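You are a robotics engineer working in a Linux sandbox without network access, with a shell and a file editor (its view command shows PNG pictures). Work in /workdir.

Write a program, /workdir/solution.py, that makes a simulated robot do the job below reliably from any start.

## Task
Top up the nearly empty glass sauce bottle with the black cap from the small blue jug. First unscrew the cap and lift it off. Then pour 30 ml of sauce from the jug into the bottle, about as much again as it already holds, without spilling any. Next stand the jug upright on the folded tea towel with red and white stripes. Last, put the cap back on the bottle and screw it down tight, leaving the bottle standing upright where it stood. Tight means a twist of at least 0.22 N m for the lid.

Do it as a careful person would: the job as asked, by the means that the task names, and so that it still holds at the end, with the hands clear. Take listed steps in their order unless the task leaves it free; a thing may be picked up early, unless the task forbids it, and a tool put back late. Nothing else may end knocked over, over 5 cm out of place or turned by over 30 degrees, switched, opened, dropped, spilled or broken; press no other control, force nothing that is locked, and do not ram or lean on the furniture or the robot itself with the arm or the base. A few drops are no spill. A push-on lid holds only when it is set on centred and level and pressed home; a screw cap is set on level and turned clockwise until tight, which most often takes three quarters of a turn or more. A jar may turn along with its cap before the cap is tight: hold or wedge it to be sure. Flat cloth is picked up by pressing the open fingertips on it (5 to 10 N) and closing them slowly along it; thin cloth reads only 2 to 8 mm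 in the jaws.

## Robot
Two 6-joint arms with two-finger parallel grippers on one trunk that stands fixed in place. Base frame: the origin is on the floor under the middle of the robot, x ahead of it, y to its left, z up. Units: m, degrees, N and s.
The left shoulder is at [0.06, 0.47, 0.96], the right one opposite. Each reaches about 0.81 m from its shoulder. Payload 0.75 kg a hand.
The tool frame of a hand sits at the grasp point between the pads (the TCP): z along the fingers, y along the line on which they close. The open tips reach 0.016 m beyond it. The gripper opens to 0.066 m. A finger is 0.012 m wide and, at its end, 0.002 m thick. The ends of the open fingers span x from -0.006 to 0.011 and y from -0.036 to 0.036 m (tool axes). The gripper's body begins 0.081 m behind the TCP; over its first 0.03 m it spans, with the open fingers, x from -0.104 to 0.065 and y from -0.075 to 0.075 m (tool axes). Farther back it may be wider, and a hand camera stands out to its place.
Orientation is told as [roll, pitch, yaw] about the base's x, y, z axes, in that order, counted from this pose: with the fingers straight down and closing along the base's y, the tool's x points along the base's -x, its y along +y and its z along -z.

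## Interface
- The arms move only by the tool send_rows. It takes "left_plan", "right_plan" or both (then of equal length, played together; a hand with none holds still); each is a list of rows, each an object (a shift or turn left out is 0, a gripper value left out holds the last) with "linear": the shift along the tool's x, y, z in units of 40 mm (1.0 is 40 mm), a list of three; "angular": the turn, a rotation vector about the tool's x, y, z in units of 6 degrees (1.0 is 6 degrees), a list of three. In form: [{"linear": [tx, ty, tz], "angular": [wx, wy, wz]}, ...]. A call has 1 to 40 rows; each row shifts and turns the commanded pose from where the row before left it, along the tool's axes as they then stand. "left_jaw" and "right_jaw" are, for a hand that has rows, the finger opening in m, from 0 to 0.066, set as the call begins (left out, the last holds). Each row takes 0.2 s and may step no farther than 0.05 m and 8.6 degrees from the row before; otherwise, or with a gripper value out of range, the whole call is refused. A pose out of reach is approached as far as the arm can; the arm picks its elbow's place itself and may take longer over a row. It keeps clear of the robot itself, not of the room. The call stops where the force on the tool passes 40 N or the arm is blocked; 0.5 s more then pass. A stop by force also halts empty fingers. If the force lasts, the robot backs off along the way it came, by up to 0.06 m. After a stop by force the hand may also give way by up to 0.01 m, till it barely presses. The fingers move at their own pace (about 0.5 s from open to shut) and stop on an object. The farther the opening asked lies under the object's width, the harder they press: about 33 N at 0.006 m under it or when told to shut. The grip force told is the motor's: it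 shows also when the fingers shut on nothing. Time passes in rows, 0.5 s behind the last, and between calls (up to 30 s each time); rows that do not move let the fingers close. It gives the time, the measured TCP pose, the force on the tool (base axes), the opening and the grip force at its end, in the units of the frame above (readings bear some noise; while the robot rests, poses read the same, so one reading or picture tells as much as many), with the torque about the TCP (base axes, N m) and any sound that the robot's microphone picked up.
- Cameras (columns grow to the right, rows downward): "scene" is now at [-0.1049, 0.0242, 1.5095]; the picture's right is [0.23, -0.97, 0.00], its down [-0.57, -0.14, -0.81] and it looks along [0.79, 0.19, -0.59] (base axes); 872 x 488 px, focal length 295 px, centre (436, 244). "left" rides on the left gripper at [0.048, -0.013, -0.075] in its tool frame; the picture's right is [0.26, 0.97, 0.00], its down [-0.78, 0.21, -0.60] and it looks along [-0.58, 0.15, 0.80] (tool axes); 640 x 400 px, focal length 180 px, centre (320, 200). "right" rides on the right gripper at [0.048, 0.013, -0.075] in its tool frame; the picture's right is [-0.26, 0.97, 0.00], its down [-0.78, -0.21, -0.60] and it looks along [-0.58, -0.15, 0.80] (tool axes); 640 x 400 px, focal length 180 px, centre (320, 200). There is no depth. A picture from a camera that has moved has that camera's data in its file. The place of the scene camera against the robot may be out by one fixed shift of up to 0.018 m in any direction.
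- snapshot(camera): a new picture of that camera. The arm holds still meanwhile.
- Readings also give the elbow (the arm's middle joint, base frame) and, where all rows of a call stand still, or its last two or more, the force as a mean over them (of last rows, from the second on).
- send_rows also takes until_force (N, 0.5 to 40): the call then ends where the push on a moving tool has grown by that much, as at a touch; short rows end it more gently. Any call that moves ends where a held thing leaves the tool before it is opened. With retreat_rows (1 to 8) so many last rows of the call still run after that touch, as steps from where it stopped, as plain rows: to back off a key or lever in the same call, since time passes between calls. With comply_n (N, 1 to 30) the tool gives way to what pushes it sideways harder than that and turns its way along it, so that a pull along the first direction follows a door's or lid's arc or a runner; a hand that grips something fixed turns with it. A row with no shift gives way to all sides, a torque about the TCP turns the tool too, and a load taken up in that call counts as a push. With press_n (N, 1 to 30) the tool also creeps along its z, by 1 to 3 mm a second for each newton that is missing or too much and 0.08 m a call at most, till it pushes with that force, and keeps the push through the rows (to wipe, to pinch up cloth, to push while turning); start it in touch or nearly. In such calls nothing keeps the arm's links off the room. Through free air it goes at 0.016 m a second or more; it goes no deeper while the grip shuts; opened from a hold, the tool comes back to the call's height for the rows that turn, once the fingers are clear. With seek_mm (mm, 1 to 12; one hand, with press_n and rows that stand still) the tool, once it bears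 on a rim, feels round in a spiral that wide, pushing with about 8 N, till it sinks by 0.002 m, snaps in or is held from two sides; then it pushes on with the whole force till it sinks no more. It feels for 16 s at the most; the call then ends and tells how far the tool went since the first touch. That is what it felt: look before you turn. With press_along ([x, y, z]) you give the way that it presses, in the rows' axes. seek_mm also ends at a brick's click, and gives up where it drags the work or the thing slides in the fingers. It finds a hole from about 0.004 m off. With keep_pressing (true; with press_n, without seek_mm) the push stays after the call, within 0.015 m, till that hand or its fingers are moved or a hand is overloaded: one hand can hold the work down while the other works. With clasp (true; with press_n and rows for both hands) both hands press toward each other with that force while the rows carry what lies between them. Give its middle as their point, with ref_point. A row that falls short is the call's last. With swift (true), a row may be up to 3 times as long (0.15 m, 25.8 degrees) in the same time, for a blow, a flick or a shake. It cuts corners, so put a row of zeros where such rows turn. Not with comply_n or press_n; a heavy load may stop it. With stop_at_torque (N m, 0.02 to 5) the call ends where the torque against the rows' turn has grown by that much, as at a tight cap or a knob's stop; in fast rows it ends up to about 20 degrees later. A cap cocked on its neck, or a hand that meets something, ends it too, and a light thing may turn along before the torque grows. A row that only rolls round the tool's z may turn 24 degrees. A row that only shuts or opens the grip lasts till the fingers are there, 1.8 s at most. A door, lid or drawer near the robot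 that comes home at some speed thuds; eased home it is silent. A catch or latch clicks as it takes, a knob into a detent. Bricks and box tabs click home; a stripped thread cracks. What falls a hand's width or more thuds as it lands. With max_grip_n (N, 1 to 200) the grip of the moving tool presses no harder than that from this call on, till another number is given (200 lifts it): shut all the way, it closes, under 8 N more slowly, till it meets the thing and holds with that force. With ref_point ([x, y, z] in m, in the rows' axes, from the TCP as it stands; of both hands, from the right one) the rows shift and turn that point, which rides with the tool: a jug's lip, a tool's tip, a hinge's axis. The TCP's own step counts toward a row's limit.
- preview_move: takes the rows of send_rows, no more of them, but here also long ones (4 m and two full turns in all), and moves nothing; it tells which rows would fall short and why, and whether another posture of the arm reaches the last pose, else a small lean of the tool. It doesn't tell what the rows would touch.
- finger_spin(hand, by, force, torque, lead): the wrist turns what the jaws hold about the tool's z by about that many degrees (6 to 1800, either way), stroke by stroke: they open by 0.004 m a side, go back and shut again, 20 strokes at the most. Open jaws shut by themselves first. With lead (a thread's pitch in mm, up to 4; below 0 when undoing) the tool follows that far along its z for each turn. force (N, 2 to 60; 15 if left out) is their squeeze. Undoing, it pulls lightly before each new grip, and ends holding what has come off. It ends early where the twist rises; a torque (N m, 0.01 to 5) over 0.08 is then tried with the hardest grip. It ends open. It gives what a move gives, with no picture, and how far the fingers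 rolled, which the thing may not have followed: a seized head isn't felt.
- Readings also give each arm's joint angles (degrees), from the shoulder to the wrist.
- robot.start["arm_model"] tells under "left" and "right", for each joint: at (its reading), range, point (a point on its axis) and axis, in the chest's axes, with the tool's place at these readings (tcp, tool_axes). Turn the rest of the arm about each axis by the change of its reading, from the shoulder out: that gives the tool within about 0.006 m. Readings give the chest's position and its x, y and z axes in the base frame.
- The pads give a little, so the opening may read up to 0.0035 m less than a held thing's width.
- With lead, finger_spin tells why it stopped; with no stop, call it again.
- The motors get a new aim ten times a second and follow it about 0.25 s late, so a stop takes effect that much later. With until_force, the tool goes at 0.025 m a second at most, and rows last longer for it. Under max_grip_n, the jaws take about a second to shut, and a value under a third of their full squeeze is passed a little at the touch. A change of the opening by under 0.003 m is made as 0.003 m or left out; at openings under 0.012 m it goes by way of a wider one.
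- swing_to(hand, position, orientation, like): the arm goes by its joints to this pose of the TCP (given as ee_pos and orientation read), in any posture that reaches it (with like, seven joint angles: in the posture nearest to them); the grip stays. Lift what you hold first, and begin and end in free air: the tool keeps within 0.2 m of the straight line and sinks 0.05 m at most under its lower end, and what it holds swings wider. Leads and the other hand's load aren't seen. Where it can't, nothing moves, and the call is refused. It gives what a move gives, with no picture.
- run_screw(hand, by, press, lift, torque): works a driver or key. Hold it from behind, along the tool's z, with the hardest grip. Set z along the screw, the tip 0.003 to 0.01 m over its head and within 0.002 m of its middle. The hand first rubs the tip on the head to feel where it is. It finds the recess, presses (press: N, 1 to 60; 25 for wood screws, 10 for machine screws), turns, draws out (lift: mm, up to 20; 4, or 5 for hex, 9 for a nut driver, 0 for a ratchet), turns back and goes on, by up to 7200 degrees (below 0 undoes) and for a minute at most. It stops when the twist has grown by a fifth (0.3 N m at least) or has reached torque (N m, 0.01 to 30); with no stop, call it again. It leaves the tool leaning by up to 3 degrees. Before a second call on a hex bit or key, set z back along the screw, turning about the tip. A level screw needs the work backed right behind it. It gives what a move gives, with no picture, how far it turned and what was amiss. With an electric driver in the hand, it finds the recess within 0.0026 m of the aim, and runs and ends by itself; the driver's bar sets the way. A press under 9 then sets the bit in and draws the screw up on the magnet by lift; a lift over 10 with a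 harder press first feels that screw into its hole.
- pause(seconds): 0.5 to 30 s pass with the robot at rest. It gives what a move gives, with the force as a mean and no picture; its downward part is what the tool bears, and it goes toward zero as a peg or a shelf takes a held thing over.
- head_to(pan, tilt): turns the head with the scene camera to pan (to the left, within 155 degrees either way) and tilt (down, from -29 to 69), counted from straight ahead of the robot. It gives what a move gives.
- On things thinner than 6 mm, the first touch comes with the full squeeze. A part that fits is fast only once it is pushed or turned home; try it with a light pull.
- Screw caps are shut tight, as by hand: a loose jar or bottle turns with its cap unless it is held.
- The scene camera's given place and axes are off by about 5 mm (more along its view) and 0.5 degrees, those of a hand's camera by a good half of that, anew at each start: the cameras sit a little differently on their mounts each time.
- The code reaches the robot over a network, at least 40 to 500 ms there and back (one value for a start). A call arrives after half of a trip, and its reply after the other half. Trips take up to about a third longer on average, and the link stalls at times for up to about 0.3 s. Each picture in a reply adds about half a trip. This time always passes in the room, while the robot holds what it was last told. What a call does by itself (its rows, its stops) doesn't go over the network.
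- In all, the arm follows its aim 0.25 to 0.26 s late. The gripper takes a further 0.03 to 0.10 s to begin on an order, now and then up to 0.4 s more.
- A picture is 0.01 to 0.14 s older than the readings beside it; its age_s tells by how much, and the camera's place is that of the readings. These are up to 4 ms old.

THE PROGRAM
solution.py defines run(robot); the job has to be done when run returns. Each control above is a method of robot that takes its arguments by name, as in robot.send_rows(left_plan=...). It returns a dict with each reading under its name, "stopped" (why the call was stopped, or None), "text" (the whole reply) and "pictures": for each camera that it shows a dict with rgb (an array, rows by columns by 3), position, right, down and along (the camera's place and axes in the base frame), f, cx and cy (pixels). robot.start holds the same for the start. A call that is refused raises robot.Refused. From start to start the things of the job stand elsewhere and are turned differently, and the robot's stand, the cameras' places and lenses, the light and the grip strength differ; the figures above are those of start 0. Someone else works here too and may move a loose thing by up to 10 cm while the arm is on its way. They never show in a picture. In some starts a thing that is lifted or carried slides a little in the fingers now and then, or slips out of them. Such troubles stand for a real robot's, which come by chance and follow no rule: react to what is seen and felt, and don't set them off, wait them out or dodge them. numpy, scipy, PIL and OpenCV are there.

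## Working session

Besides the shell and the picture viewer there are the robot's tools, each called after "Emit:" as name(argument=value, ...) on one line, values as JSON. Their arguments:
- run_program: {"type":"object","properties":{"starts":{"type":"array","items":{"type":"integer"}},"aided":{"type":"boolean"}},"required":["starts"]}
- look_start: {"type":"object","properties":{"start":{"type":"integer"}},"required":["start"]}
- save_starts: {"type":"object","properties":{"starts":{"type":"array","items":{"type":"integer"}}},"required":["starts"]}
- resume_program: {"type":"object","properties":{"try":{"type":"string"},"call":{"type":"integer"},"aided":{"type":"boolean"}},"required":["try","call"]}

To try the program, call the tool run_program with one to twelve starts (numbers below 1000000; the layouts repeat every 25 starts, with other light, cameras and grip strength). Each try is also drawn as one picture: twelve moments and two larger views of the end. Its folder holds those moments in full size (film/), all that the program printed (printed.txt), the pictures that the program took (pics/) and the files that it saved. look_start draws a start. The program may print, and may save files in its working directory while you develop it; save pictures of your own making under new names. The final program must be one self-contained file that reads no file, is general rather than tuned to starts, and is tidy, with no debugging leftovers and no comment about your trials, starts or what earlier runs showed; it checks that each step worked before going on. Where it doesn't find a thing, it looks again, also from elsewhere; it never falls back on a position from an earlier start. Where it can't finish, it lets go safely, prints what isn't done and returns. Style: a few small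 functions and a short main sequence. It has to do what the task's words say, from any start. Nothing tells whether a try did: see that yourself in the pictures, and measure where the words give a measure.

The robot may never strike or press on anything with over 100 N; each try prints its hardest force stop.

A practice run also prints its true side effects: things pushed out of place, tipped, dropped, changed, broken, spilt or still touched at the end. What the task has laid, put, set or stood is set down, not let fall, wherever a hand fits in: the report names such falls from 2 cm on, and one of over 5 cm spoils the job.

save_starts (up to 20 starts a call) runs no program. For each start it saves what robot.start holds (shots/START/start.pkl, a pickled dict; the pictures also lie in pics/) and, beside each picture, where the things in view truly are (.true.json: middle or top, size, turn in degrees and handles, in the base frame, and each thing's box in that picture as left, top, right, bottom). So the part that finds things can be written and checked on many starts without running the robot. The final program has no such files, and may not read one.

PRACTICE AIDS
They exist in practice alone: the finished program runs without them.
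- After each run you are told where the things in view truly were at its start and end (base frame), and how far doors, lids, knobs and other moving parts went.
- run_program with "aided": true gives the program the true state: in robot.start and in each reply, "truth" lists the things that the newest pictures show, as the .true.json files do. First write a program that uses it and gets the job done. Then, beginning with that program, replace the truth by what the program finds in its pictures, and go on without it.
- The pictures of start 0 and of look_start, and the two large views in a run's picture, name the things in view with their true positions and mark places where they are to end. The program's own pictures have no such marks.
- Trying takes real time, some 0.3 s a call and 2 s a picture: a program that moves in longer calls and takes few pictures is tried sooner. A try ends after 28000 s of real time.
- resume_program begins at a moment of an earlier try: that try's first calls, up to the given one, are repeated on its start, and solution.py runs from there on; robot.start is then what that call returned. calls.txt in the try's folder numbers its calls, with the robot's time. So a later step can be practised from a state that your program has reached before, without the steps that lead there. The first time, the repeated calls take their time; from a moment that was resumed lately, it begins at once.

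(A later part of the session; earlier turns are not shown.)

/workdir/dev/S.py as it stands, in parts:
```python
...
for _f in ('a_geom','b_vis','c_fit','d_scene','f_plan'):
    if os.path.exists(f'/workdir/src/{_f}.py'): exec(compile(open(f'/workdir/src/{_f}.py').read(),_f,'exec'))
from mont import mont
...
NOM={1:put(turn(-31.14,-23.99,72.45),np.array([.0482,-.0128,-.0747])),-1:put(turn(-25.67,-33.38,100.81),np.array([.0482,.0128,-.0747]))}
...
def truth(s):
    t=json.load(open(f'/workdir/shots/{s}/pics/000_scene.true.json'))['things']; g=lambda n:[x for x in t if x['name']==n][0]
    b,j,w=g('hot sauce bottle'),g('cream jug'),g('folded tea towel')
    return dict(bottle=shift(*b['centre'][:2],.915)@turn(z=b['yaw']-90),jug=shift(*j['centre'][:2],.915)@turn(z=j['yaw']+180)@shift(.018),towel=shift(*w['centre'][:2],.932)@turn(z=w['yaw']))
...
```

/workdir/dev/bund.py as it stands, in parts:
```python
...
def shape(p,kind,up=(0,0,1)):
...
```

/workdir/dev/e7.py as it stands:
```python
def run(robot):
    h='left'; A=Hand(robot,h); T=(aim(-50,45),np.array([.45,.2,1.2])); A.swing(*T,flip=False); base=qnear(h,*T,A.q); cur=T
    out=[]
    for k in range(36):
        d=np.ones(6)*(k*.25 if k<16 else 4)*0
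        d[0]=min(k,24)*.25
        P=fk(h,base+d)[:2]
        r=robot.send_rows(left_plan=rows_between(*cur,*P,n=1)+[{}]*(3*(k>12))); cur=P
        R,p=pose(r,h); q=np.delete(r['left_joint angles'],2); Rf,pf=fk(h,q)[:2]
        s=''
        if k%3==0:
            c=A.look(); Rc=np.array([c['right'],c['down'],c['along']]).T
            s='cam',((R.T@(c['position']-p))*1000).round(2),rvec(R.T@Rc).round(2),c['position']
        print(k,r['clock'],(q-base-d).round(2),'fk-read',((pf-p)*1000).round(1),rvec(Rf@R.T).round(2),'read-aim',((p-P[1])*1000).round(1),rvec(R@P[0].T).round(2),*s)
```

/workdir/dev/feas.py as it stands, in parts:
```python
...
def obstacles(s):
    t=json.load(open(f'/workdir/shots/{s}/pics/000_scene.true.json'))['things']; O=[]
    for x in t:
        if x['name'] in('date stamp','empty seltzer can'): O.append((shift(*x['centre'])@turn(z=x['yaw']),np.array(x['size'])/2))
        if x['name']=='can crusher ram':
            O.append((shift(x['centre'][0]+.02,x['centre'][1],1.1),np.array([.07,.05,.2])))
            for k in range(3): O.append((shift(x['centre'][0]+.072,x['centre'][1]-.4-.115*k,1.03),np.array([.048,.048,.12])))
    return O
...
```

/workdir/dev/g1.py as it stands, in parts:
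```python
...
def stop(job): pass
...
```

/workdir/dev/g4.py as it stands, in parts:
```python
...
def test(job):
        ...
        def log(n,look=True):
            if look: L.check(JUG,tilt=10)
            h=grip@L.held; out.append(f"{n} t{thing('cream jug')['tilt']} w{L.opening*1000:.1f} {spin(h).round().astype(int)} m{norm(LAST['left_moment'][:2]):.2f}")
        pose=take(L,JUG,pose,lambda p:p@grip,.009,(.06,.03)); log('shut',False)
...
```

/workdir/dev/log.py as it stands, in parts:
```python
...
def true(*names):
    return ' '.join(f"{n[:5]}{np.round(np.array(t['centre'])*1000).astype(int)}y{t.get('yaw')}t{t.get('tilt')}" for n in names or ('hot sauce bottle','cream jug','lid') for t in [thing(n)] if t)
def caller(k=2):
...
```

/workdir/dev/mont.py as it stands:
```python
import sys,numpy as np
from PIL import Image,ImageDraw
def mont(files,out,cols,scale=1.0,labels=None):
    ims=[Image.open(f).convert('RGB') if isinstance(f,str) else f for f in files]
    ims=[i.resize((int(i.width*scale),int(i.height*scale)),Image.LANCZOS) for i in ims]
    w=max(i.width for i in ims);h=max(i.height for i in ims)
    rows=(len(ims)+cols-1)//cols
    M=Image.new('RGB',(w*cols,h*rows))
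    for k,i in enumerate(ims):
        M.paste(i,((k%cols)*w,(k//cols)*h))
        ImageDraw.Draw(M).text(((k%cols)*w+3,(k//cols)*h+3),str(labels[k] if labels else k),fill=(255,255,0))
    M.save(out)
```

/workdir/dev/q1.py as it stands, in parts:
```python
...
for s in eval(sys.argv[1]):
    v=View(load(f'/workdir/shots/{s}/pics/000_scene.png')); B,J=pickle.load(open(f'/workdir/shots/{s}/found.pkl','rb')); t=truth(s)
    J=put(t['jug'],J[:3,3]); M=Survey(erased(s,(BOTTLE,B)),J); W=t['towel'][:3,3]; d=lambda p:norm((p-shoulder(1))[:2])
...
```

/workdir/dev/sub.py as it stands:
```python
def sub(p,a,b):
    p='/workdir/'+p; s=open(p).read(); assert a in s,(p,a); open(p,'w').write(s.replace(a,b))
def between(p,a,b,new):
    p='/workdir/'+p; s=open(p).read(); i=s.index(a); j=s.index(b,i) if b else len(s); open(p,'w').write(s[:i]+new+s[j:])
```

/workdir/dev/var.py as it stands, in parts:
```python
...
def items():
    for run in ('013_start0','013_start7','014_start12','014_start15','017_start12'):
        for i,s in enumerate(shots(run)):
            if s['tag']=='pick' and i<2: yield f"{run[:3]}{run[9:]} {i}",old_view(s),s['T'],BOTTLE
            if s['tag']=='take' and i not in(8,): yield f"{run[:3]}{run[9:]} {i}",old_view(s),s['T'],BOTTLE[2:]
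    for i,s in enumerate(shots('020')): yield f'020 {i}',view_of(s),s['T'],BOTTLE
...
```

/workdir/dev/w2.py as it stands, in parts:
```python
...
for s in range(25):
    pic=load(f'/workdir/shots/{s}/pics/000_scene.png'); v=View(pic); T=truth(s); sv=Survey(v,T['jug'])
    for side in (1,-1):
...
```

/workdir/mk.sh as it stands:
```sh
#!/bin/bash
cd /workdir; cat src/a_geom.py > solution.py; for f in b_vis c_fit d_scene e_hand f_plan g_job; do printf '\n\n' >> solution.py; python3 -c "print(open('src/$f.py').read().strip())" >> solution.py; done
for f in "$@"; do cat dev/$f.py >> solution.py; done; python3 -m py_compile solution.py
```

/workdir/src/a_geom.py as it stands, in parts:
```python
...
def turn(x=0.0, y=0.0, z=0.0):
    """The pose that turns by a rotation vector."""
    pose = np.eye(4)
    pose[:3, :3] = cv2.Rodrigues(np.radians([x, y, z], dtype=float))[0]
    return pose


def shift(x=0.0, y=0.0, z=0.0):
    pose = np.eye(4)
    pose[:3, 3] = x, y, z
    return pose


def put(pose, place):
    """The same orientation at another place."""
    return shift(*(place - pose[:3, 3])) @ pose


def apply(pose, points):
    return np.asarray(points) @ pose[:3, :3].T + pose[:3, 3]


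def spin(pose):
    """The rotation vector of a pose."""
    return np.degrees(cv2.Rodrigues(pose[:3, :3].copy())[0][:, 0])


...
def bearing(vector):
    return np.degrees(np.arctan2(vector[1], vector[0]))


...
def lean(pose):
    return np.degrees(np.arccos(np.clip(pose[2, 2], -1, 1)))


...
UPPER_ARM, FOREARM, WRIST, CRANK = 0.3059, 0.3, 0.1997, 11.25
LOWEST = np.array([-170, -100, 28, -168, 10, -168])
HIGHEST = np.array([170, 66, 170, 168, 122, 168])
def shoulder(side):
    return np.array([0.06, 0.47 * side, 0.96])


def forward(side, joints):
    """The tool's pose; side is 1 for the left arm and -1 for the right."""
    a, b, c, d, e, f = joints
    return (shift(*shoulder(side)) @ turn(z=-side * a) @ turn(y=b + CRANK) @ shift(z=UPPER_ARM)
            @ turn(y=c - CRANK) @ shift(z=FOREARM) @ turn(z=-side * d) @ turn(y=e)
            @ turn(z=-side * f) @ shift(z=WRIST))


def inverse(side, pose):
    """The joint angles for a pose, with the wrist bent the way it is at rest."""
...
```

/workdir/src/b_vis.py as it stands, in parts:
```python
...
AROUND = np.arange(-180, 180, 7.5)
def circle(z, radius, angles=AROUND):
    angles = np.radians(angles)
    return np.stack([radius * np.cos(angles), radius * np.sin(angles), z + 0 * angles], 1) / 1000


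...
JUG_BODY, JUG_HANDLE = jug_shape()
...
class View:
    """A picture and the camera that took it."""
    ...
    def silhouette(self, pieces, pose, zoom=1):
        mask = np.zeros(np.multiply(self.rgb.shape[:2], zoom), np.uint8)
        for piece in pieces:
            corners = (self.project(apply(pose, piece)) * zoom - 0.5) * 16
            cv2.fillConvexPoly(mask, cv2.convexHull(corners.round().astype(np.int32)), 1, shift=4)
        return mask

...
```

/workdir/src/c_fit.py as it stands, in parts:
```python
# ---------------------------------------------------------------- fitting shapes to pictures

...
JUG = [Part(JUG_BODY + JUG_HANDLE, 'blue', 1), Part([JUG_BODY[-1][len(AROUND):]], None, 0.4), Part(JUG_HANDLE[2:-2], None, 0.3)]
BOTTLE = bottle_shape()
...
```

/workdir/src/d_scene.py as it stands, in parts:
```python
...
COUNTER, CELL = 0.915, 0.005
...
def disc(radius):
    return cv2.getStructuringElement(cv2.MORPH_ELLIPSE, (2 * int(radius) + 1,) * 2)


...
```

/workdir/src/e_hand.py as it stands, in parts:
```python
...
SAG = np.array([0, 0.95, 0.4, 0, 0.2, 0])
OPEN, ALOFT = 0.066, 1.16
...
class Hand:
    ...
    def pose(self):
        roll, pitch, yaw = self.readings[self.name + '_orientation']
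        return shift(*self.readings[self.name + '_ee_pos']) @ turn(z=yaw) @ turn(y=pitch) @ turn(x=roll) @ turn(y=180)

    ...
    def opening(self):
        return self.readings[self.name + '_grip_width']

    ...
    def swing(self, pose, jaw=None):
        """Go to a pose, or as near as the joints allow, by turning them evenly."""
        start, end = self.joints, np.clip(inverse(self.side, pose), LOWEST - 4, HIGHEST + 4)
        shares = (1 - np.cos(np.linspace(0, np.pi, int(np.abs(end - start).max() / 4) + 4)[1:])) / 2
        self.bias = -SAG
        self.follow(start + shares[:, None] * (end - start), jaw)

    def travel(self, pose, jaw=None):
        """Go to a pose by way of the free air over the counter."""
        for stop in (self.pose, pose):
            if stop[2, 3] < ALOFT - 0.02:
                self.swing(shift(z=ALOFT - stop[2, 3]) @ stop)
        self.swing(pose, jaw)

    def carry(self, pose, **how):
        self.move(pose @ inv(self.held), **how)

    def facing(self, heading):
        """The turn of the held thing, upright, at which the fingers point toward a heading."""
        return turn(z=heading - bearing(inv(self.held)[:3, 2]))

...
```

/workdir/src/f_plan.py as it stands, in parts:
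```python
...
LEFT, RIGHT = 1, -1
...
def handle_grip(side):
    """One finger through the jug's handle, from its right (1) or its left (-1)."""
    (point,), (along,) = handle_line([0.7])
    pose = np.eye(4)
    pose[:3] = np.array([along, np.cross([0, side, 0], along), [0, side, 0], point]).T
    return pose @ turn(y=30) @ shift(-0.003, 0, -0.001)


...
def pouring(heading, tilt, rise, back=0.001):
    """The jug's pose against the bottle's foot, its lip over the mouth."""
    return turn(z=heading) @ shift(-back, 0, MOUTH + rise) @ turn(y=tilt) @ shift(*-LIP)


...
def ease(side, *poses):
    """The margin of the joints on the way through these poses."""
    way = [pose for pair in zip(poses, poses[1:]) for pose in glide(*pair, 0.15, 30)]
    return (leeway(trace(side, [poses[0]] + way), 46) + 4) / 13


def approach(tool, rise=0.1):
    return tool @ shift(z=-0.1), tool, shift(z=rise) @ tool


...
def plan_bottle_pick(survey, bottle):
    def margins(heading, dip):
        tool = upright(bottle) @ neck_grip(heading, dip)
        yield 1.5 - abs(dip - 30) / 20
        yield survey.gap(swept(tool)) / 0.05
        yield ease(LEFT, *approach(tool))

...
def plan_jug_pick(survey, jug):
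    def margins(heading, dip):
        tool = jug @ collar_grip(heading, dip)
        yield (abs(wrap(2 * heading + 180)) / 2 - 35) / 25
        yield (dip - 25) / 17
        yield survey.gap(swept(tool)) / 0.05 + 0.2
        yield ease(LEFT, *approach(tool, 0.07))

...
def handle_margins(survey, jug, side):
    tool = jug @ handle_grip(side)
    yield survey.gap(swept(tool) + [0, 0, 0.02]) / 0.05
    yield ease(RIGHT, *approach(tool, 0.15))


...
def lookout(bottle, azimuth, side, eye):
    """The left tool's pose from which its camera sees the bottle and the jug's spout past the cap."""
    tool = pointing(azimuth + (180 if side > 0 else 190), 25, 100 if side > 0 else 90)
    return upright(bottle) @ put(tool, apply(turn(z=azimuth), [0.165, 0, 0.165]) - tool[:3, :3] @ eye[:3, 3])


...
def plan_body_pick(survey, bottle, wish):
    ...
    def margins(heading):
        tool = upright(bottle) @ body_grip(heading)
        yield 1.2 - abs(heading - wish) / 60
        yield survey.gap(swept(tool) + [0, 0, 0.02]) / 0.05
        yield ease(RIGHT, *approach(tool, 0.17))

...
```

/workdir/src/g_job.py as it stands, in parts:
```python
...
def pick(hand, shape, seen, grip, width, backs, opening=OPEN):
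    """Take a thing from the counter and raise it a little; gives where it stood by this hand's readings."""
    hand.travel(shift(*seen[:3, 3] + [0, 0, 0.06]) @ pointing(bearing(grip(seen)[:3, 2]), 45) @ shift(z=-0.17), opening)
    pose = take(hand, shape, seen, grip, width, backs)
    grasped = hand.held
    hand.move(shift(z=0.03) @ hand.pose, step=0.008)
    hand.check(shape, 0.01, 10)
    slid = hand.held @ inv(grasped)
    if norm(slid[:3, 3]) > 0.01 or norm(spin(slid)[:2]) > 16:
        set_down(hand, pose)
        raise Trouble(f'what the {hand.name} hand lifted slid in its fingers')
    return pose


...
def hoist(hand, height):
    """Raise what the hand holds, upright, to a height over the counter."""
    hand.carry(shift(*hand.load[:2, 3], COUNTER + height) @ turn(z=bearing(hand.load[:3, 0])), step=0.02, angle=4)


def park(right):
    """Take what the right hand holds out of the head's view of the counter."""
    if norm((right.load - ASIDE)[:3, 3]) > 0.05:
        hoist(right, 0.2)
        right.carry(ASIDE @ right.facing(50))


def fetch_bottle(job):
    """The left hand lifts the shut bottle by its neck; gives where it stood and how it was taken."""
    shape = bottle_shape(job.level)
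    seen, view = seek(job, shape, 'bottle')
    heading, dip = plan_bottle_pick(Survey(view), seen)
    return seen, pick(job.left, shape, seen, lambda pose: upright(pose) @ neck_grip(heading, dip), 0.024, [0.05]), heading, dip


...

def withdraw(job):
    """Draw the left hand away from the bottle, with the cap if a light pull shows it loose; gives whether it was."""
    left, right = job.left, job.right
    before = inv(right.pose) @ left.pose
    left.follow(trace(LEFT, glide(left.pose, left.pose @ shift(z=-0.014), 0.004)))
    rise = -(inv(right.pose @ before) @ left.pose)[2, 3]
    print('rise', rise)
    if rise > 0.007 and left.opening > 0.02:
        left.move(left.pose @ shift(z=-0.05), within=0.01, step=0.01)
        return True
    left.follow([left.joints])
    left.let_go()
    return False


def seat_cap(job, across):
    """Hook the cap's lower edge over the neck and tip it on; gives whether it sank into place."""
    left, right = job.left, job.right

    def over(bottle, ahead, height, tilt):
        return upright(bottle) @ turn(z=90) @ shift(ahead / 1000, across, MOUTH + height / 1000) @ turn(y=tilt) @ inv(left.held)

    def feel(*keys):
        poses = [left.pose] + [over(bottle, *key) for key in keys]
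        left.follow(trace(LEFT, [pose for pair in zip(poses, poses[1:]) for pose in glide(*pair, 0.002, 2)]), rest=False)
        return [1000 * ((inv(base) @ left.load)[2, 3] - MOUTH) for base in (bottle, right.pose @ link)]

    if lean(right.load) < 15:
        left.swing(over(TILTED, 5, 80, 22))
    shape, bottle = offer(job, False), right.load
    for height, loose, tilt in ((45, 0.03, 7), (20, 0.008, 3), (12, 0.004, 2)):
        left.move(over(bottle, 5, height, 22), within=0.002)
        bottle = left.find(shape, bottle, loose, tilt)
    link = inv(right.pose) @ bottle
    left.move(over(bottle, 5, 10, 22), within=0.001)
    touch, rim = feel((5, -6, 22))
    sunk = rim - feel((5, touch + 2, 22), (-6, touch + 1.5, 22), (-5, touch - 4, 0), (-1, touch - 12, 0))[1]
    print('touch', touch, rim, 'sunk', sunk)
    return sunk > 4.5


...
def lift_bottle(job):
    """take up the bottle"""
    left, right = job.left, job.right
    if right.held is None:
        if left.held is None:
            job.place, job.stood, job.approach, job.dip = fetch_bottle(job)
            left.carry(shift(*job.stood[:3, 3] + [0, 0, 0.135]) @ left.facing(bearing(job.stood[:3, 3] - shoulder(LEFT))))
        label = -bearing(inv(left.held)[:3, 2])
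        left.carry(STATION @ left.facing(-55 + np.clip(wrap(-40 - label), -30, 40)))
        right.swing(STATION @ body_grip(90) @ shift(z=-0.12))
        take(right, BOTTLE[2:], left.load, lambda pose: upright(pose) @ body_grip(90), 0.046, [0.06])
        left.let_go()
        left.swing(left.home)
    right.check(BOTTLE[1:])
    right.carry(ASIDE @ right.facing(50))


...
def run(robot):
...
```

```bash
cd /workdir; cat > dev/mock.py <<'EOF'
import sys,os,json,pickle,time
from PIL import Image
for _f in ('a_geom','b_vis','c_fit','d_scene','e_hand','f_plan','g_job'): exec(compile(open(f'/workdir/src/{_f}.py').read(),_f,'exec'))
from scipy.spatial import cKDTree
from scipy.spatial.transform import Rotation
np.set_printoptions(suppress=True,linewidth=200,precision=3)
PLAY=PLAY*0; SAG=SAG*0
V='-v' in sys.argv
def load(f):
    d=json.load(open(f[:-4]+'.json')); d['rgb']=np.array(Image.open(f).convert('RGB')); return d
def dense(lo,hi,n=12): 
    g=[np.linspace(a,b,max(2,int(abs(b-a)/n)+2)) for a,b in zip(lo,hi)]; return np.array(list(product(*g)))/1000
BODY=np.vstack([dense((-26,-75,-111),(27,75,-81)),dense((40,-25,-92),(62,25,-72)),dense((-110,-21,-140),(-70,21,-95)),dense((-70,-21,-125),(40,21,-85)),dense((-35,-35,-240),(35,35,-111))])
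def fingers(w): return np.vstack([apply(shift(y=s*w/2),dense((-a,s*b,z0),(a,s*c,z1),8)) for s in(1,-1) for a,b,c,z0,z1 in((6,0,3,0,16),(12,2,12,-20,0),(22,5,26,-72,-25))])
PTS={'bottle':np.vstack([circle(z,np.interp(z,[0,84,110,134,168],[24,24,19.5,12,12]),AROUND[::2]) for z in np.arange(0,169,4)]),
 'jug':np.vstack([(1-t)*p[:48]+t*p[48:] for p in JUG_BODY for t in (0,.25,.5,.75,1)]+JUG_HANDLE+[circle(0,15)]),'cap':np.vstack([circle(z,14.6,AROUND[::2]) for z in (156,163,171)])}
class Mock:
    class Refused(Exception): pass
    def __init__(m,s):
        m.s=s; t=json.load(open(f'/workdir/shots/{s}/pics/000_scene.true.json'))['things']; g=lambda n:[x for x in t if x['name']==n][0]
        b,j,w=g('hot sauce bottle'),g('cream jug'),g('folded tea towel'); m.start=pickle.load(open(f'/workdir/shots/{s}/start.pkl','rb'))
        m.T={'bottle':shift(*b['centre'][:2],.915)@turn(z=b['yaw']-90),'jug':shift(*j['centre'][:2],.915)@turn(z=j['yaw']+180)@shift(.018)}; m.T['cap']=m.T['bottle'].copy(); m.T0=dict(m.T)
        m.towel=shift(*w['centre'][:2],.915)@turn(z=w['yaw']); S=[]
        for x in t:
            if x['name'] in('date stamp','empty seltzer can','empty carton','folded tea towel','dirty plate'): S.append((x['name'][-5:],apply(shift(*x['centre'])@turn(z=x['yaw']),dense(-500*np.array(x['size']),500*np.array(x['size']),8))))
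            if x['name']=='can crusher ram':
                S.append(('crusher',dense((-50,-50,0),(50,50,300))+[*x['centre'][:2],.915]))
                S+=[('carton',dense((-48,-48,0),(48,48,235))+[x['centre'][0]+.072,x['centre'][1]-.4-.115*k,.915]) for k in range(3)]
        m.static=[(n,cKDTree(p)) for n,p in S]
        m.pic=load(f'/workdir/shots/{s}/pics/000_scene.png'); B,J=pickle.load(open(f'/workdir/shots/{s}/found.pkl','rb')); m.off=(B-m.T['bottle'])[:3,3]; v=View(m.pic)
        mask=cv2.dilate(sum(v.silhouette([x for part in sh for x in part[0]],shift(*m.off)@T) for sh,T in((BOTTLE,m.T['bottle']),(JUG,m.T['jug']))),disc(3)); m.bare=cv2.inpaint(m.pic['rgb'],(mask>0).astype(np.uint8),3,cv2.INPAINT_TELEA)
        m.cmd={n:shift(.3004,.47*k,1.158)@turn(y=180) for n,k in(('left',1),('right',-1))}; m.at=dict(m.cmd); m.w={'left':.066,'right':.066}; m.hold={'left':None,'right':None}
        m.on=True; m.thread=280; m.level=24; m.near={}; m.clock=0; m.calls=0; m.step=''; m.lee={}; m.start.update(m.read())
    def read(m):
        d={'stopped':None}
        for n in m.cmd:
            y,p,r=Rotation.from_matrix((m.at[n]@turn(y=180))[:3,:3]).as_euler('ZYX',True); d.update({n+'_ee_pos':m.at[n][:3,3],n+'_orientation':[r,p,y],n+'_grip_width':m.w[n],n+'_moment':0})
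        return d
    def head_to(m,**k): pass
    def pause(m,seconds): m.clock+=seconds
    def snapshot(m,camera):
        m.clock+=1
        if camera!='scene': return {'pictures':{camera:m.start['pictures'][camera]}}
        p=dict(m.pic,rgb=m.bare.copy()); v=View(p); held=[h[0] for h in m.hold.values() if h]
        if 'jug' not in held: p['rgb'][v.silhouette(JUG_BODY+JUG_HANDLE,shift(*m.off)@m.T['jug'])>0]=(40,80,180)
        if 'bottle' not in held: p['rgb'][v.silhouette(BOTTLE[3].pieces+BOTTLE[4].pieces,shift(*m.off)@m.T['bottle'])>0]=(150,30,20)
        return {'pictures':{'scene':p}}
    def note(m,key,d,who):
        key=(m.step,key)
        if d<m.near.get(key,(9,))[0]: m.near[key]=(d,who)
    def send_rows(m,**k):
        n='left' if 'left_plan' in k else 'right'; o='right' if n=='left' else 'left'; side=1 if n=='left' else -1; jaw=k.get(n+'_jaw'); m.calls+=1; stopped=None; m.clock+=.8
        f=sys._getframe(1); names=[]
        while f.f_code.co_name!='attempt': names.append(f.f_code.co_name); f=f.f_back
        who='/'.join(x for x in names[-2::-1] if x not in('send','follow','wrapped'))+str(m.calls)
        if jaw: m.w[n]=jaw; m.hold[n]=None
        elif jaw==0:
            tcp=m.at[n][:3,3]; name=min(m.T,key=lambda x:norm(apply(m.T[x],PTS[x])-tcp,axis=1).min()); p=apply(inv(m.T[name]),tcp); m.hold[n]=(name,inv(m.at[n])@m.T[name])
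            m.w[n]={'cap':.0286,'bottle':.046 if p[2]<.1 else .024,'jug':.009 if p[0]<-.045 else .06}[name]
        for row in k[n+'_plan']:
            m.clock+=.2; a=np.array(row.get('angular',[0,0,0]))*6; m.cmd[n]=m.cmd[n]@shift(*np.array(row.get('linear',[0,0,0]))*.04)@turn(*a); m.at[n]=m.cmd[n]; h=m.hold[n]
            if h and h[0]=='cap':
                c=inv(m.T['bottle'])@m.at[n]@h[1]; r=np.hypot(*apply(c,[0,0,.1558])[:2])
                if 'roll' in names and r<.004:
                    m.thread=np.clip(m.thread+a[2],-10,999); m.on=m.thread>0
                    if m.thread>280 and a[2]>0: stopped='torque'
                low=apply(c,[0,0,.1558])[2]; floor=.1665 if lean(c)>5 else .1585
                if m.on: m.at[n]=shift(*m.T['bottle'][:3,2]*(.1558-low))@m.at[n]
                elif r<.02 and low<floor: m.at[n]=shift(*m.T['bottle'][:3,2]*(floor-low))@m.at[n]
            elif h:
                T=m.at[n]@h[1]; q=apply(inv(m.towel),T[:3,3]); floor=.932 if abs(q[0])<.083 and abs(q[1])<.108 else .915
                if T[2,3]<floor: m.at[n]=shift(z=floor-T[2,3])@m.at[n]
            if h: m.T[h[0]]=m.at[n]@h[1]
            if m.on and not(m.hold['left'] and m.hold['left'][0]=='cap'): m.T['cap']=m.T['bottle']
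            q=inverse(side,m.at[n]); e=np.r_[q-LOWEST,HIGHEST-q]; key=(m.step,n[0]+str(e.argmin()%6+1))
            if e.min()<m.lee.get(key,(1e9,))[0]: m.lee[key]=(e.min(),who)
            if q[2]<m.lee.get((m.step,n[0]+'elbow'),(1e9,))[0]+40: m.lee[(m.step,n[0]+'elbow')]=(q[2]-40,who)
            m.level=max(m.level,24+(lean(m.T['jug'])-45)*2.15/1.51)
            def cloud(n):
                s=1 if n=='left' else -1; a,b=inverse(s,m.at[n])[:2]; el=(shift(*shoulder(s))@turn(z=-s*a)@turn(y=b+CRANK)@shift(z=UPPER_ARM))[:3,3]; wr=apply(m.at[n],[0,0,-WRIST])
                return np.vstack([apply(m.at[n],BODY)]+[el+t*(wr-el)+np.vstack([np.eye(3),-np.eye(3)])*.04 for t in np.linspace(0,1,9)]),apply(m.at[n],fingers(m.w[n]))
            body,fing=cloud(n); mine=[(n[0].upper(),body),(n[0]+'fing',fing)]+([(h[0],apply(m.T[h[0]],PTS[h[0]]))] if h else [])
            others=m.static+[(o[0].upper(),cKDTree(np.vstack(cloud(o))))]+[(x,cKDTree(apply(m.T[x],PTS[x]))) for x in m.T if not(h and h[0]==x) and not(x=='cap' and m.on)]
            for a_,P in mine:
                if a_ not in m.T or not{'set_down','pick','hoist'}&set(names): m.note(a_+'-counter',P[P[:,0]>.27,2].min(initial=9)-.915,who)
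                for b_,tree in others:
                    if {a_,b_}=={'cap','bottle'} or (a_,b_)==('jug','towel') and 'set_down' in names: continue
                    if a_[1:]=='fing' and b_ in m.T and ({'take','let_go','roll','withdraw','seat_cap'}&set(names) or h and h[0]=='cap' and m.on): continue
                    m.note(a_+'-'+b_,tree.query(P,distance_upper_bound=.05)[0].min(),who)
            if stopped: m.cmd[n]=m.at[n]; break
        return dict(m.read(),stopped=stopped)
def which(shape): return M.T['jug' if shape[0].colour=='blue' else 'bottle']
def locate(view,shape,*a): return which(shape),.5
def search(view,shape,near=None): return shift(*M.off)@which(shape),.5
def fit(*a): return None,.5
def gauge(*a): return M.level
def find_eye(view,tool,opening): return tool@{1:put(turn(-31.14,-23.99,72.45),np.array([.0482,-.0128,-.0747])),-1:put(turn(-25.67,-33.38,100.81),np.array([.0482,.0128,-.0747]))}[int(np.sign(tool[1,3]))]
_choose,_attempt,_print=choose,attempt,print
def choose(what,options,margins):
    r=_choose(what,options,margins); mg=np.round(list(margins(*r)),1); PL.append(f"{what.split()[0][:5]}{what.split()[-1][:3]}:{mg.min()}@{mg.argmin()}")
    if V: _print('plan',what,[x[:2,3] if isinstance(x,np.ndarray) else x for x in r],mg)
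    return r
def attempt(step,job): M.step=step.__name__; return _attempt(step,job)
def print(*a):
    if V or a[0][:3] in('Try','Not'): _print(*a)
for s in eval(sys.argv[1]):
    M=Mock(s); PL=[]; t0=time.time(); run(M)
    d=inv(M.T0['bottle'])@M.T['bottle']
    _print(f'== {s} calls {M.calls} clock {M.clock:.0f} {time.time()-t0:.0f}s off {norm(d[:3,3])*1000:.0f} yaw {spin(d)[2]:.0f}',*[p for p in PL if float(p.split(':')[1].split('@')[0])<.55])
    _print('   ',*[f'{k[0]}:{k[1]}={v[0]*1000:.0f}({v[1]})' for k,v in M.near.items() if v[0]<.018 and k[1] not in('jug-bottle',) or v[0]<.003],*[f'{k[0]}:{k[1]}={v[0]:.0f}deg({v[1]})' for k,v in M.lee.items() if v[0]<-1],flush=True)
EOF
export OMP_NUM_THREADS=1 OPENBLAS_NUM_THREADS=1; python3 dev/mock.py "[0]" -v
```

```text
plan take the bottle [10, 22] [1.1 0.5 1. ]
plan take the jug [30, 45] [1.  1.2 0.8 2.2]
plan move the jug [array([0.46, 0.08]), -30] [1.5 0.8 0.6 1.  1.1 2. ]
plan take the jug's handle [1] [0.6 1. ]
rise 0.014000000000090829
plan take the jug's handle [1] [0.6 1. ]
plan stand the bottle [array([ 0.5 , -0.22]), 70] [1.9 4.1 4.1 1.9 2.7 2.1 3.4 1.7]
plan take the jug's handle [1] [0.6 1. ]
Trying to pour 30 ml into the bottle: no room to pour.
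plan pour [0, 110] [1.1 2.  1.8 1.1 2.  1.7 4. ]
Trying to pour 30 ml into the bottle: the left arm cannot go that way.
Trying to pour 30 ml into the bottle: no room to pour.
Trying to pour 30 ml into the bottle: no room to pour.
Trying to pour 30 ml into the bottle: no room to pour.
Not done: pour 30 ml into the bottle; stand the jug on the towel; put the cap back on and screw it tight; stand the bottle where it stood
== 0 calls 93 clock 309 13s off 450 yaw 125 takebot:0.5@1
    lift_bottle:bottle-L=0(take/grip12) unscrew:lfing-R=14(grip_cap/take/move48) unscrew:bottle-R=0(swing53) unscrew:bottle-r can=0(swing53) pour:R-towel=13(fetch_jug/pick/take/move78) pour:bottle-r can=0(watch/travel/swing85) pour:bottle-jug=0(travel/swing90) pour:relbow=-11deg(park/hoist/carry/move82)
```

```bash
cd /workdir; python3 - <<'EOF'
import sys; sys.path.insert(0,'/workdir/dev')
from sub import *
sub('dev/mock.py',"p=apply(inv(m.T[name]),tcp); m.hold","p=apply(inv(m.T[name]),tcp); name=name if name=='jug' else 'cap' if p[2]>.165 else 'bottle'; m.hold")
sub('dev/mock.py',"if {a_,b_}=={'cap','bottle'} or","if {a_,b_}=={'cap','bottle'} or (b_ in 'LR' and a_ in m.T and m.hold[o] and 'jug' not in (a_,m.hold[o][0])) or")
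EOF
export OMP_NUM_THREADS=1 OPENBLAS_NUM_THREADS=1; python3 dev/mock.py "[0]" -v
```

```text
plan take the bottle [10, 22] [1.1 0.5 1. ]
plan take the jug [30, 45] [1.  1.2 0.8 2.2]
plan move the jug [array([0.46, 0.08]), -30] [1.5 0.8 0.6 1.  1.1 2. ]
plan take the jug's handle [1] [0.6 1. ]
rise 0.014000000000090829
plan take the jug's handle [1] [0.6 1. ]
plan stand the bottle [array([ 0.5 , -0.22]), 70] [1.9 4.1 4.1 1.9 2.7 2.1 3.4 1.7]
plan take the jug's handle [1] [0.6 1. ]
Trying to pour 30 ml into the bottle: no room to pour.
plan pour [0, 110] [1.1 2.  1.8 1.1 2.  1.7 2.4]
pour 24 30.0 lip [-30.  -0.  75.] [ 0. 18. -0.] next 23.5
pour 24 30.0 lip [-1. -0. 40.] [ 0.  23.5 -0. ] next 27.0
pour 24 30.0 lip [-1. -0. 20.] [ 0. 27. -0.] next 30.5
pour 24 30.0 lip [-1. -0. 19.] [ 0.  30.5 -0. ] next 34.0
pour 24 30.0 lip [-1.  -0.  17.6] [ 0. 34. -0.] next 37.5
pour 24 30.0 lip [-1.  -0.  16.2] [ 0.  37.5 -0. ] next 41.0
pour 24 30.0 lip [-1.  -0.  14.8] [ 0. 41. -0.] next 44.5
pour 24 30.0 lip [-1.  -0.  13.4] [ 0.  44.5 -0. ] next 48.0
pour 28.3 23.6 lip [-1. -0. 13.] [ 0. 48. -0.] next 51.5
pour 33.3 16.0 lip [-1. -0. 13.] [ 0.  51.5 -0. ] next 55.0
pour 38.2 8.5 lip [-1. -0. 13.] [ 0. 55. -0.] next 57.965116279080405
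pour 42.5 2.1 lip [-1. -0. 13.] [ 0. 58. -0.] next 58.7651162790804
plan stand the jug on the towel [-50] [3.2 1.1 2.1]
plan take the open bottle [60] [1.  1.1 2.8]
touch -1.5000000000002511 -1.50000000000014 sunk 8.00000000000023
turned 291.2262903739454 True 0
rise -2.220446049250313e-16
Done.
== 0 calls 176 clock 574 26s off 0 yaw 0 takebot:0.5@1
    unscrew:lfing-R=14(grip_cap/take/move48) pour:R-towel=13(fetch_jug/pick/take/move78) pour:jug-L=16(trickle/carry/move93) pour:jug-cap=15(trickle/carry/move93) screw_on:lfing-R=10(withdraw/let_go/grip148) pour:relbow=-11deg(park/hoist/carry/move82) pour:lelbow=-16deg(travel/swing104) pour:l3=-4deg(travel/swing104)
```

```bash
cd /workdir; python3 - <<'EOF'
import sys; sys.path.insert(0,'/workdir/dev')
from sub import *
sub('src/a_geom.py','def forward(side','''def raised(side, pose, rise):
    """A higher pose, drawn toward the shoulder so that the arm need not stretch."""
    return shift(*apply(turn(z=bearing(pose[:3, 3] - shoulder(side))), [-0.35 * max(rise, 0), 0, rise])) @ pose


def forward(side''')
sub('src/e_hand.py','self.swing(shift(z=ALOFT - stop[2, 3]) @ stop)','self.swing(raised(self.side, stop, ALOFT - stop[2, 3]))')
between('src/g_job.py','    hand.carry(shift(*hand.load[:2, 3], COUNTER','\n\ndef park','''    level = put(turn(z=bearing(hand.load[:3, 0])), hand.load[:3, 3])
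    hand.carry(raised(hand.side, level, COUNTER + height - level[2, 3]), step=0.02, angle=4)
''')
sub('src/f_plan.py','''def approach(tool, rise=0.1):
    return tool @ shift(z=-0.1), tool, shift(z=rise) @ tool''','''def approach(side, tool, rise):
    """The margin of the joints on the way to a grasp and up from it."""
    return ease(side, tool @ shift(z=-0.1), tool, raised(side, tool, rise))''')
sub('src/f_plan.py','ease(LEFT, *approach(tool))','approach(LEFT, tool, 0.13)')
sub('src/f_plan.py','ease(LEFT, *approach(tool, 0.07))','approach(LEFT, tool, 0.07)')
sub('src/f_plan.py','ease(RIGHT, *approach(tool, 0.15))','approach(RIGHT, tool, 0.22)')
sub('src/f_plan.py','ease(RIGHT, *approach(tool, 0.17))','approach(RIGHT, tool, 0.17)')
sub('src/g_job.py',"left.carry(shift(*job.stood[:3, 3] + [0, 0, 0.135]) @ left.facing(bearing(job.stood[:3, 3] - shoulder(LEFT))))","left.carry(over_place(job))")
sub('src/g_job.py','def fetch_bottle(job):','''def over_place(job):
    """The bottle's pose in the left hand, clear of everything near the place where it stood."""
    place = job.stood[:3, 3]
    return raised(LEFT, shift(*place) @ job.left.facing(bearing(place - shoulder(LEFT))), 0.135)


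def fetch_bottle(job):''')
EOF
export OMP_NUM_THREADS=1 OPENBLAS_NUM_THREADS=1; (python3 dev/mock.py "range(0,25,2)" > /tmp/m0 2>&1 & python3 dev/mock.py "range(1,25,2)" > /tmp/m1 2>&1; wait); cat /tmp/m0 /tmp/m1 | sed -E 's/(unscrew|screw_on):lfing-R=[0-9]+\([^)]*\)//g'
```

```text
== 0 calls 172 clock 564 16s off 0 yaw 0 pourpou:0.2@5
      lift_bottle:lelbow=-9deg(fetch_bottle/pick/travel/swing1)
== 2 calls 174 clock 565 21s off 0 yaw 19 takebot:0.5@1
    lift_bottle:lfing-bottle=13(swing15)  
== 4 calls 174 clock 570 17s off 0 yaw 10 movejug:0.3@5 pourpou:0.2@2
    lift_bottle:lfing-bottle=12(swing15)  
== 6 calls 172 clock 571 13s off 0 yaw 0 standbot:0.5@0 pourpou:0.2@2
    lift_bottle:lfing-R=17(let_go/grip13) lift_bottle:lfing-bottle=11(swing15)   return_bottle:lfing-R=17(take/move151) pour:relbow=-16deg(fetch_jug/pick/travel/swing74) pour:r3=-4deg(fetch_jug/pick/travel/swing74) rest_jug:relbow=-3deg(park/hoist/carry/move103)
== 8 calls 172 clock 565 13s off 0 yaw 0 standbot:0.3@2
     pour:R-bottle=2(fetch_jug/pick/take/move78) pour:jug-L=3(trickle/carry/move92) pour:jug-cap=3(trickle/carry/move91) 
Trying to stand the jug where the right hand can take its handle: no room to move the jug.
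Trying to stand the jug where the right hand can take its handle: no room to move the jug.
Trying to stand the jug where the right hand can take its handle: no room to move the jug.
Trying to stand the jug where the right hand can take its handle: no room to move the jug.
Trying to stand the jug where the right hand can take its handle: no room to move the jug.
Not done: stand the jug where the right hand can take its handle; unscrew the cap and lift it off; stand the open bottle near the jug; pour 30 ml into the bottle; stand the jug on the towel; put the cap back on and screw it tight; stand the bottle where it stood
== 10 calls 16 clock 71 33s off 513 yaw -15 takebot:0.1@1 takejug:0.3@2 takejug:0.3@2 takejug:0.3@2 takejug:0.3@2 takejug:0.3@2
    lift_bottle:L-crusher=1(fetch_bottle/pick/take/move3) lift_bottle:lfing-crusher=10(fetch_bottle/pick/travel/swing2)
Trying to pour 30 ml into the bottle: no room to pour.
Trying to pour 30 ml into the bottle: no room to pour.
Trying to pour 30 ml into the bottle: no room to pour.
Trying to pour 30 ml into the bottle: no room to pour.
Trying to pour 30 ml into the bottle: no room to pour.
Not done: pour 30 ml into the bottle; stand the jug on the towel; put the cap back on and screw it tight; stand the bottle where it stood
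== 12 calls 83 clock 273 10s off 318 yaw -35 takejug:0.4@2
    lift_bottle:lfing-bottle=12(swing15) 
Trying to pour 30 ml into the bottle: no room to pour.
Trying to pour 30 ml into the bottle: no room to pour.
Trying to pour 30 ml into the bottle: no room to pour.
Trying to pour 30 ml into the bottle: no room to pour.
Trying to pour 30 ml into the bottle: no room to pour.
Not done: pour 30 ml into the bottle; stand the jug on the towel; put the cap back on and screw it tight; stand the bottle where it stood
== 14 calls 83 clock 272 9s off 387 yaw -55
    lift_bottle:lfing-bottle=12(swing15) 
== 16 calls 172 clock 568 14s off 0 yaw -30 takebot:0.4@1 takejug:0.3@2 pourpou:0.3@0 takebot:0.1@1
     pour:cap-R=5(travel/swing101) pour:lfing-R=1(travel/swing101) pour:lfing-jug=9(travel/swing101) pour:rfing-L=1(trickle/carry/move88) pour:jug-L=0(trickle/carry/move90) pour:jug-cap=0(trickle/carry/move96) pour:cap-jug=11(travel/swing101)  screw_on:relbow=-16deg(fetch_open_bottle/pick/travel/swing123) screw_on:r3=-4deg(fetch_open_bottle/pick/travel/swing123)
Trying to stand the jug where the right hand can take its handle: no room to move the jug.
Trying to stand the jug where the right hand can take its handle: no room to move the jug.
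Trying to stand the jug where the right hand can take its handle: no room to move the jug.
Trying to stand the jug where the right hand can take its handle: no room to move the jug.
Trying to stand the jug where the right hand can take its handle: no room to move the jug.
Not done: stand the jug where the right hand can take its handle; unscrew the cap and lift it off; stand the open bottle near the jug; pour 30 ml into the bottle; stand the jug on the towel; put the cap back on and screw it tight; stand the bottle where it stood
== 18 calls 16 clock 68 28s off 413 yaw -25 takejug:0.5@2 takejug:0.5@2 takejug:0.5@2 takejug:0.5@2 takejug:0.5@2
    lift_bottle:lfing-bottle=15(swing15)
== 20 calls 172 clock 557 13s off 0 yaw 0 takejug:0.3@2
     pour:jug-L=3(trickle/carry/move92) pour:jug-cap=3(trickle/carry/move92) 
Trying to pour 30 ml into the bottle: no room to pour.
Trying to pour 30 ml into the bottle: no room to pour.
Trying to pour 30 ml into the bottle: no room to pour.
Trying to pour 30 ml into the bottle: no room to pour.
Trying to pour 30 ml into the bottle: no room to pour.
Not done: pour 30 ml into the bottle; stand the jug on the towel; put the cap back on and screw it tight; stand the bottle where it stood
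== 22 calls 83 clock 276 9s off 280 yaw -25
    
Trying to pour 30 ml into the bottle: no room to pour.
Trying to pour 30 ml into the bottle: no room to pour.
Trying to pour 30 ml into the bottle: no room to pour.
Trying to pour 30 ml into the bottle: no room to pour.
Trying to pour 30 ml into the bottle: no room to pour.
Not done: pour 30 ml into the bottle; stand the jug on the towel; put the cap back on and screw it tight; stand the bottle where it stood
== 24 calls 83 clock 272 9s off 298 yaw -115 takejug:0.4@2
    
Trying to pour 30 ml into the bottle: no room to pour.
Trying to pour 30 ml into the bottle: no room to pour.
Trying to pour 30 ml into the bottle: no room to pour.
Trying to pour 30 ml into the bottle: no room to pour.
Trying to pour 30 ml into the bottle: no room to pour.
Not done: pour 30 ml into the bottle; stand the jug on the towel; put the cap back on and screw it tight; stand the bottle where it stood
== 1 calls 83 clock 274 10s off 216 yaw -125 standbot:0.5@7
     stand_bottle:bottle-towel=3(set_down65)
Trying to pour 30 ml into the bottle: no room to pour.
Trying to pour 30 ml into the bottle: no room to pour.
Trying to pour 30 ml into the bottle: no room to pour.
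Trying to pour 30 ml into the bottle: no room to pour.
Trying to pour 30 ml into the bottle: no room to pour.
Not done: pour 30 ml into the bottle; stand the jug on the towel; put the cap back on and screw it tight; stand the bottle where it stood
== 3 calls 83 clock 274 10s off 238 yaw -45
    lift_bottle:lfing-bottle=12(swing15)  pour:rfing-towel=11(fetch_jug/pick/take/move78) move_jug:l5=-4deg(pick/travel/swing17) pour:relbow=-16deg(fetch_jug/pick/travel/swing75) pour:r3=-4deg(fetch_jug/pick/travel/swing75)
== 5 calls 172 clock 565 15s off 0 yaw -10 takejug:0.4@2 standbot:0.1@5 pourpou:0.3@0 takebot:0.2@1
     stand_bottle:bottle-towel=3(set_down65) pour:lfing-R=2(travel/swing101) pour:cap-R=5(travel/swing101) pour:cap-jug=12(travel/swing101) pour:lfing-jug=10(travel/swing101) pour:rfing-L=1(trickle/carry/move88) pour:jug-L=0(trickle/carry/move90) pour:jug-cap=0(carry/move100) screw_on:bottle-towel=3(fetch_open_bottle/pick/take/grip127) 
Trying to pour 30 ml into the bottle: no room to pour.
Trying to pour 30 ml into the bottle: no room to pour.
Trying to pour 30 ml into the bottle: no room to pour.
Trying to pour 30 ml into the bottle: no room to pour.
Trying to pour 30 ml into the bottle: no room to pour.
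Not done: pour 30 ml into the bottle; stand the jug on the towel; put the cap back on and screw it tight; stand the bottle where it stood
== 7 calls 83 clock 272 10s off 206 yaw -70 standbot:0.5@7
     stand_bottle:bottle-carton=10(set_down69) stand_bottle:rfing-carton=9(set_down/move58)
Trying to pour 30 ml into the bottle: no room to pour.
Trying to pour 30 ml into the bottle: no room to pour.
Trying to pour 30 ml into the bottle: no room to pour.
Trying to pour 30 ml into the bottle: no room to pour.
Trying to pour 30 ml into the bottle: no room to pour.
Not done: pour 30 ml into the bottle; stand the jug on the towel; put the cap back on and screw it tight; stand the bottle where it stood
== 9 calls 84 clock 277 10s off 313 yaw -55 standbot:0.4@0
    lift_bottle:lfing-bottle=12(swing15)  pour:relbow=-16deg(fetch_jug/pick/travel/swing76) pour:r3=-4deg(fetch_jug/pick/travel/swing76)
== 11 calls 172 clock 565 16s off 0 yaw 0
     pour:jug-towel=15(fetch_jug/pick/take/grip79) pour:jug-L=3(trickle/carry/move92) pour:jug-cap=3(trickle/carry/move91)  move_jug:l5=-4deg(pick/travel/swing17) move_jug:lelbow=-12deg(pick/travel/swing17) pour:relbow=-14deg(fetch_jug/pick/travel/swing74) pour:r3=-2deg(fetch_jug/pick/travel/swing74)
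Trying to pour 30 ml into the bottle: no room to pour.
Trying to pour 30 ml into the bottle: no room to pour.
Trying to pour 30 ml into the bottle: no room to pour.
Trying to pour 30 ml into the bottle: no room to pour.
Trying to pour 30 ml into the bottle: no room to pour.
Not done: pour 30 ml into the bottle; stand the jug on the towel; put the cap back on and screw it tight; stand the bottle where it stood
== 13 calls 83 clock 271 9s off 264 yaw -111 standbot:0.3@7
     pour:relbow=-13deg(fetch_jug/pick/travel/swing74) pour:r3=-1deg(fetch_jug/pick/travel/swing74)
Trying to pour 30 ml into the bottle: no room to pour.
Trying to pour 30 ml into the bottle: no room to pour.
Trying to pour 30 ml into the bottle: no room to pour.
Trying to pour 30 ml into the bottle: no room to pour.
Trying to pour 30 ml into the bottle: no room to pour.
Not done: pour 30 ml into the bottle; stand the jug on the towel; put the cap back on and screw it tight; stand the bottle where it stood
== 15 calls 83 clock 271 9s off 291 yaw -25
    lift_bottle:lfing-bottle=12(swing15)  stand_bottle:bottle-towel=10(set_down65)
Trying to put the cap back on and screw it tight: the right arm cannot go that way.
Trying to put the cap back on and screw it tight: the right arm cannot go that way.
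Trying to put the cap back on and screw it tight: the right arm cannot go that way.
Trying to put the cap back on and screw it tight: the right arm cannot go that way.
Trying to put the cap back on and screw it tight: the right arm cannot go that way.
Not done: put the cap back on and screw it tight; stand the bottle where it stood
== 17 calls 138 clock 463 13s off 217 yaw -115 takejug:0.5@2
     stand_bottle:bottle-towel=10(set_down65) screw_on:bottle-towel=10(fetch_open_bottle/pick/take/grip131) pour:l6=-4deg(watch/travel/swing84)
Trying to pour 30 ml into the bottle: no room to pour.
Trying to pour 30 ml into the bottle: no room to pour.
Trying to pour 30 ml into the bottle: no room to pour.
Trying to pour 30 ml into the bottle: no room to pour.
Trying to pour 30 ml into the bottle: no room to pour.
Not done: pour 30 ml into the bottle; stand the jug on the towel; put the cap back on and screw it tight; stand the bottle where it stood
== 19 calls 83 clock 268 12s off 309 yaw -95 movejug:0.3@5
     pour:relbow=-6deg(fetch_jug/pick/travel/swing74)
== 21 calls 172 clock 561 16s off 0 yaw 20 takebot:0.4@1 pourpou:0.1@5
    lift_bottle:lfing-R=17(let_go/grip13) lift_bottle:lfing-bottle=11(swing15)  pour:R-towel=10(fetch_jug/pick/take/move78) pour:rfing-towel=12(fetch_jug/pick/take/move78) pour:jug-L=16(trickle/carry/move90) pour:jug-cap=15(trickle/carry/move89)  return_bottle:lfing-R=17(take/move151) pour:relbow=-2deg(fetch_jug/pick/travel/swing74)
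Trying to pour 30 ml into the bottle: no room to pour.
Trying to pour 30 ml into the bottle: no room to pour.
Trying to pour 30 ml into the bottle: no room to pour.
Trying to pour 30 ml into the bottle: no room to pour.
Trying to pour 30 ml into the bottle: no room to pour.
Not done: pour 30 ml into the bottle; stand the jug on the towel; put the cap back on and screw it tight; stand the bottle where it stood
== 23 calls 83 clock 271 9s off 259 yaw -85
    
```

```bash
cd /workdir; cat > dev/pmap.py <<'EOF'
from S import *
import sys
eye=NOM[1]
for side in (1,-1):
    print('side',side,'R ease by heading (best heading), rows x, cols y')
    ys=np.arange(.15,-.31,-.05); print('    ',*[f'{y:9.2f}' for y in ys])
    for x in np.arange(.6,.29,-.05):
        row=[]
        for y in ys:
            B=shift(x,y,.915)
            e=[(ease(RIGHT,*[B@pouring(h,t,r,b)@handle_grip(side) for t,r,b in((-6,.14,.03),(30,.02,0),(75,.02,0))]),h) for h in range(-180,180,15)]
            ok=[h for v,h in e if v>.6]; row.append(f'{min(ok):4d}/{max(ok):<4d}' if ok else '    -    ')
        print(f'{x:.2f}',*row)
for side in (1,-1):
    print('side',side,'L azimuth range')
    for x in np.arange(.6,.29,-.05):
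        row=[]
        for y in ys:
            B=shift(x,y,.915)
            e=[(ease(LEFT,lookout(B,a,side,eye)@shift(z=-.05),lookout(B,a,side,eye)),a) for a in range(0,300,15)]
            ok=[h for v,h in e if v>.5]; row.append(f'{min(ok):4d}/{max(ok):<4d}' if ok else '    -    ')
        print(f'{x:.2f}',*row)
for side in (1,-1): t=lookout(np.eye(4),0,side,eye); print(side,t[:3,3],(t@eye)[:3,:3].T)
EOF
cd dev; OMP_NUM_THREADS=1 python3 pmap.py
```

```text
side 1 R ease by heading (best heading), rows x, cols y
          0.15      0.10      0.05     -0.00     -0.05     -0.10     -0.15     -0.20     -0.25     -0.30
0.60     -         -         -         -         -         -      -45/-30   -60/-30   -75/-30   -75/-30 
0.55     -         -         -         -      -45/-45   -45/-30   -60/-15   -75/-15   -75/-15   -90/-15 
0.50     -         -         -      -30/-30   -45/-15   -60/0     -60/0     -75/0     -90/0     -90/0   
0.45     -         -      -30/-30   -30/-15   -45/0     -60/15    -75/15    -75/15    -90/0    -105/0   
0.40     -         -      -30/-15   -45/0     -45/15    -60/30    -75/15    -90/15    -90/0    -105/0   
0.35     -      -15/-15   -30/0     -45/15    -45/30    -60/30    -75/30    -90/15   -105/15   -120/0   
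0.30     -      -15/0     -30/15    -45/30    -45/30    -60/30    -75/30    -90/15   -105/15   -120/0   
side -1 R ease by heading (best heading), rows x, cols y
          0.15      0.10      0.05     -0.00     -0.05     -0.10     -0.15     -0.20     -0.25     -0.30
0.60     -         -         -         -         -         -      105/120    90/120    75/120    60/120 
0.55     -         -         -         -      120/120   105/120    90/120    75/120    60/120    45/120 
0.50     -         -         -      120/120   105/135    90/135    75/135    60/135    45/135    45/135 
0.45     -         -      135/135   105/135    90/135    75/150    60/150    60/150    60/150    45/150 
0.40     -         -      120/135   105/150    90/150    75/150    75/165    60/165    60/165    60/165 
0.35     -      135/150   120/150    90/150    75/165    75/165    75/165  -180/165  -180/165  -180/165 
0.30     -      135/150   105/165    90/165  -180/165  -180/165  -180/165  -180/165  -180/165  -180/165 
side 1 L azimuth range
0.60   90/195   105/180   150/180   150/165   150/150   120/135   120/120      -         -         -    
0.55   75/195    75/195    90/180   150/165   150/165   120/150   120/135      -         -         -    
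0.50   75/195    75/195    75/180    75/180   135/165   135/150   135/135   105/120      -         -    
0.45   60/195    60/195    60/180    60/180    75/165   135/150   135/150   105/135   105/105      -    
0.40   60/210    60/195    60/180    60/180    60/165   135/150   135/150   105/135   105/120      -    
0.35   60/210    45/195    45/180    45/180    60/165    60/150   120/150   120/135   105/120   105/105 
0.30   45/210    45/195    45/180    45/180    45/165    45/150   120/150   120/135   120/120    90/105 
side -1 L azimuth range
0.60  150/180   150/180   120/165   120/165   105/150   105/135      -         -         -         -    
0.55  150/195   150/180   120/180   135/165   105/150   105/135   105/120      -         -         -    
0.50  150/195   150/180   135/180   135/165   135/165   105/150    90/135   105/120      -         -    
0.45   60/195   135/195   135/180   135/165   135/165   105/150    90/135    90/120      -         -    
0.40   45/195    60/195   135/180   135/165   120/165   120/150   120/135    90/135    90/105      -    
0.35   45/195    45/195    60/180   120/165   120/165   120/150    90/135    90/135    75/120      -    
0.30   45/195    30/195    30/180   120/165   120/165   120/150    90/135    90/135    75/120    90/90  
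1 [0.0955 0.0497 0.1373] [[-0.4213 -0.0839  0.903 ]
 [ 0.5122  0.7997  0.3133]
 [-0.7484  0.5945 -0.2939]]
-1 [0.0846 0.0348 0.145 ] [[-0.3581 -0.3228  0.8761]
 [ 0.3123  0.8429  0.4382]
 [-0.8799  0.4306 -0.2011]]
```

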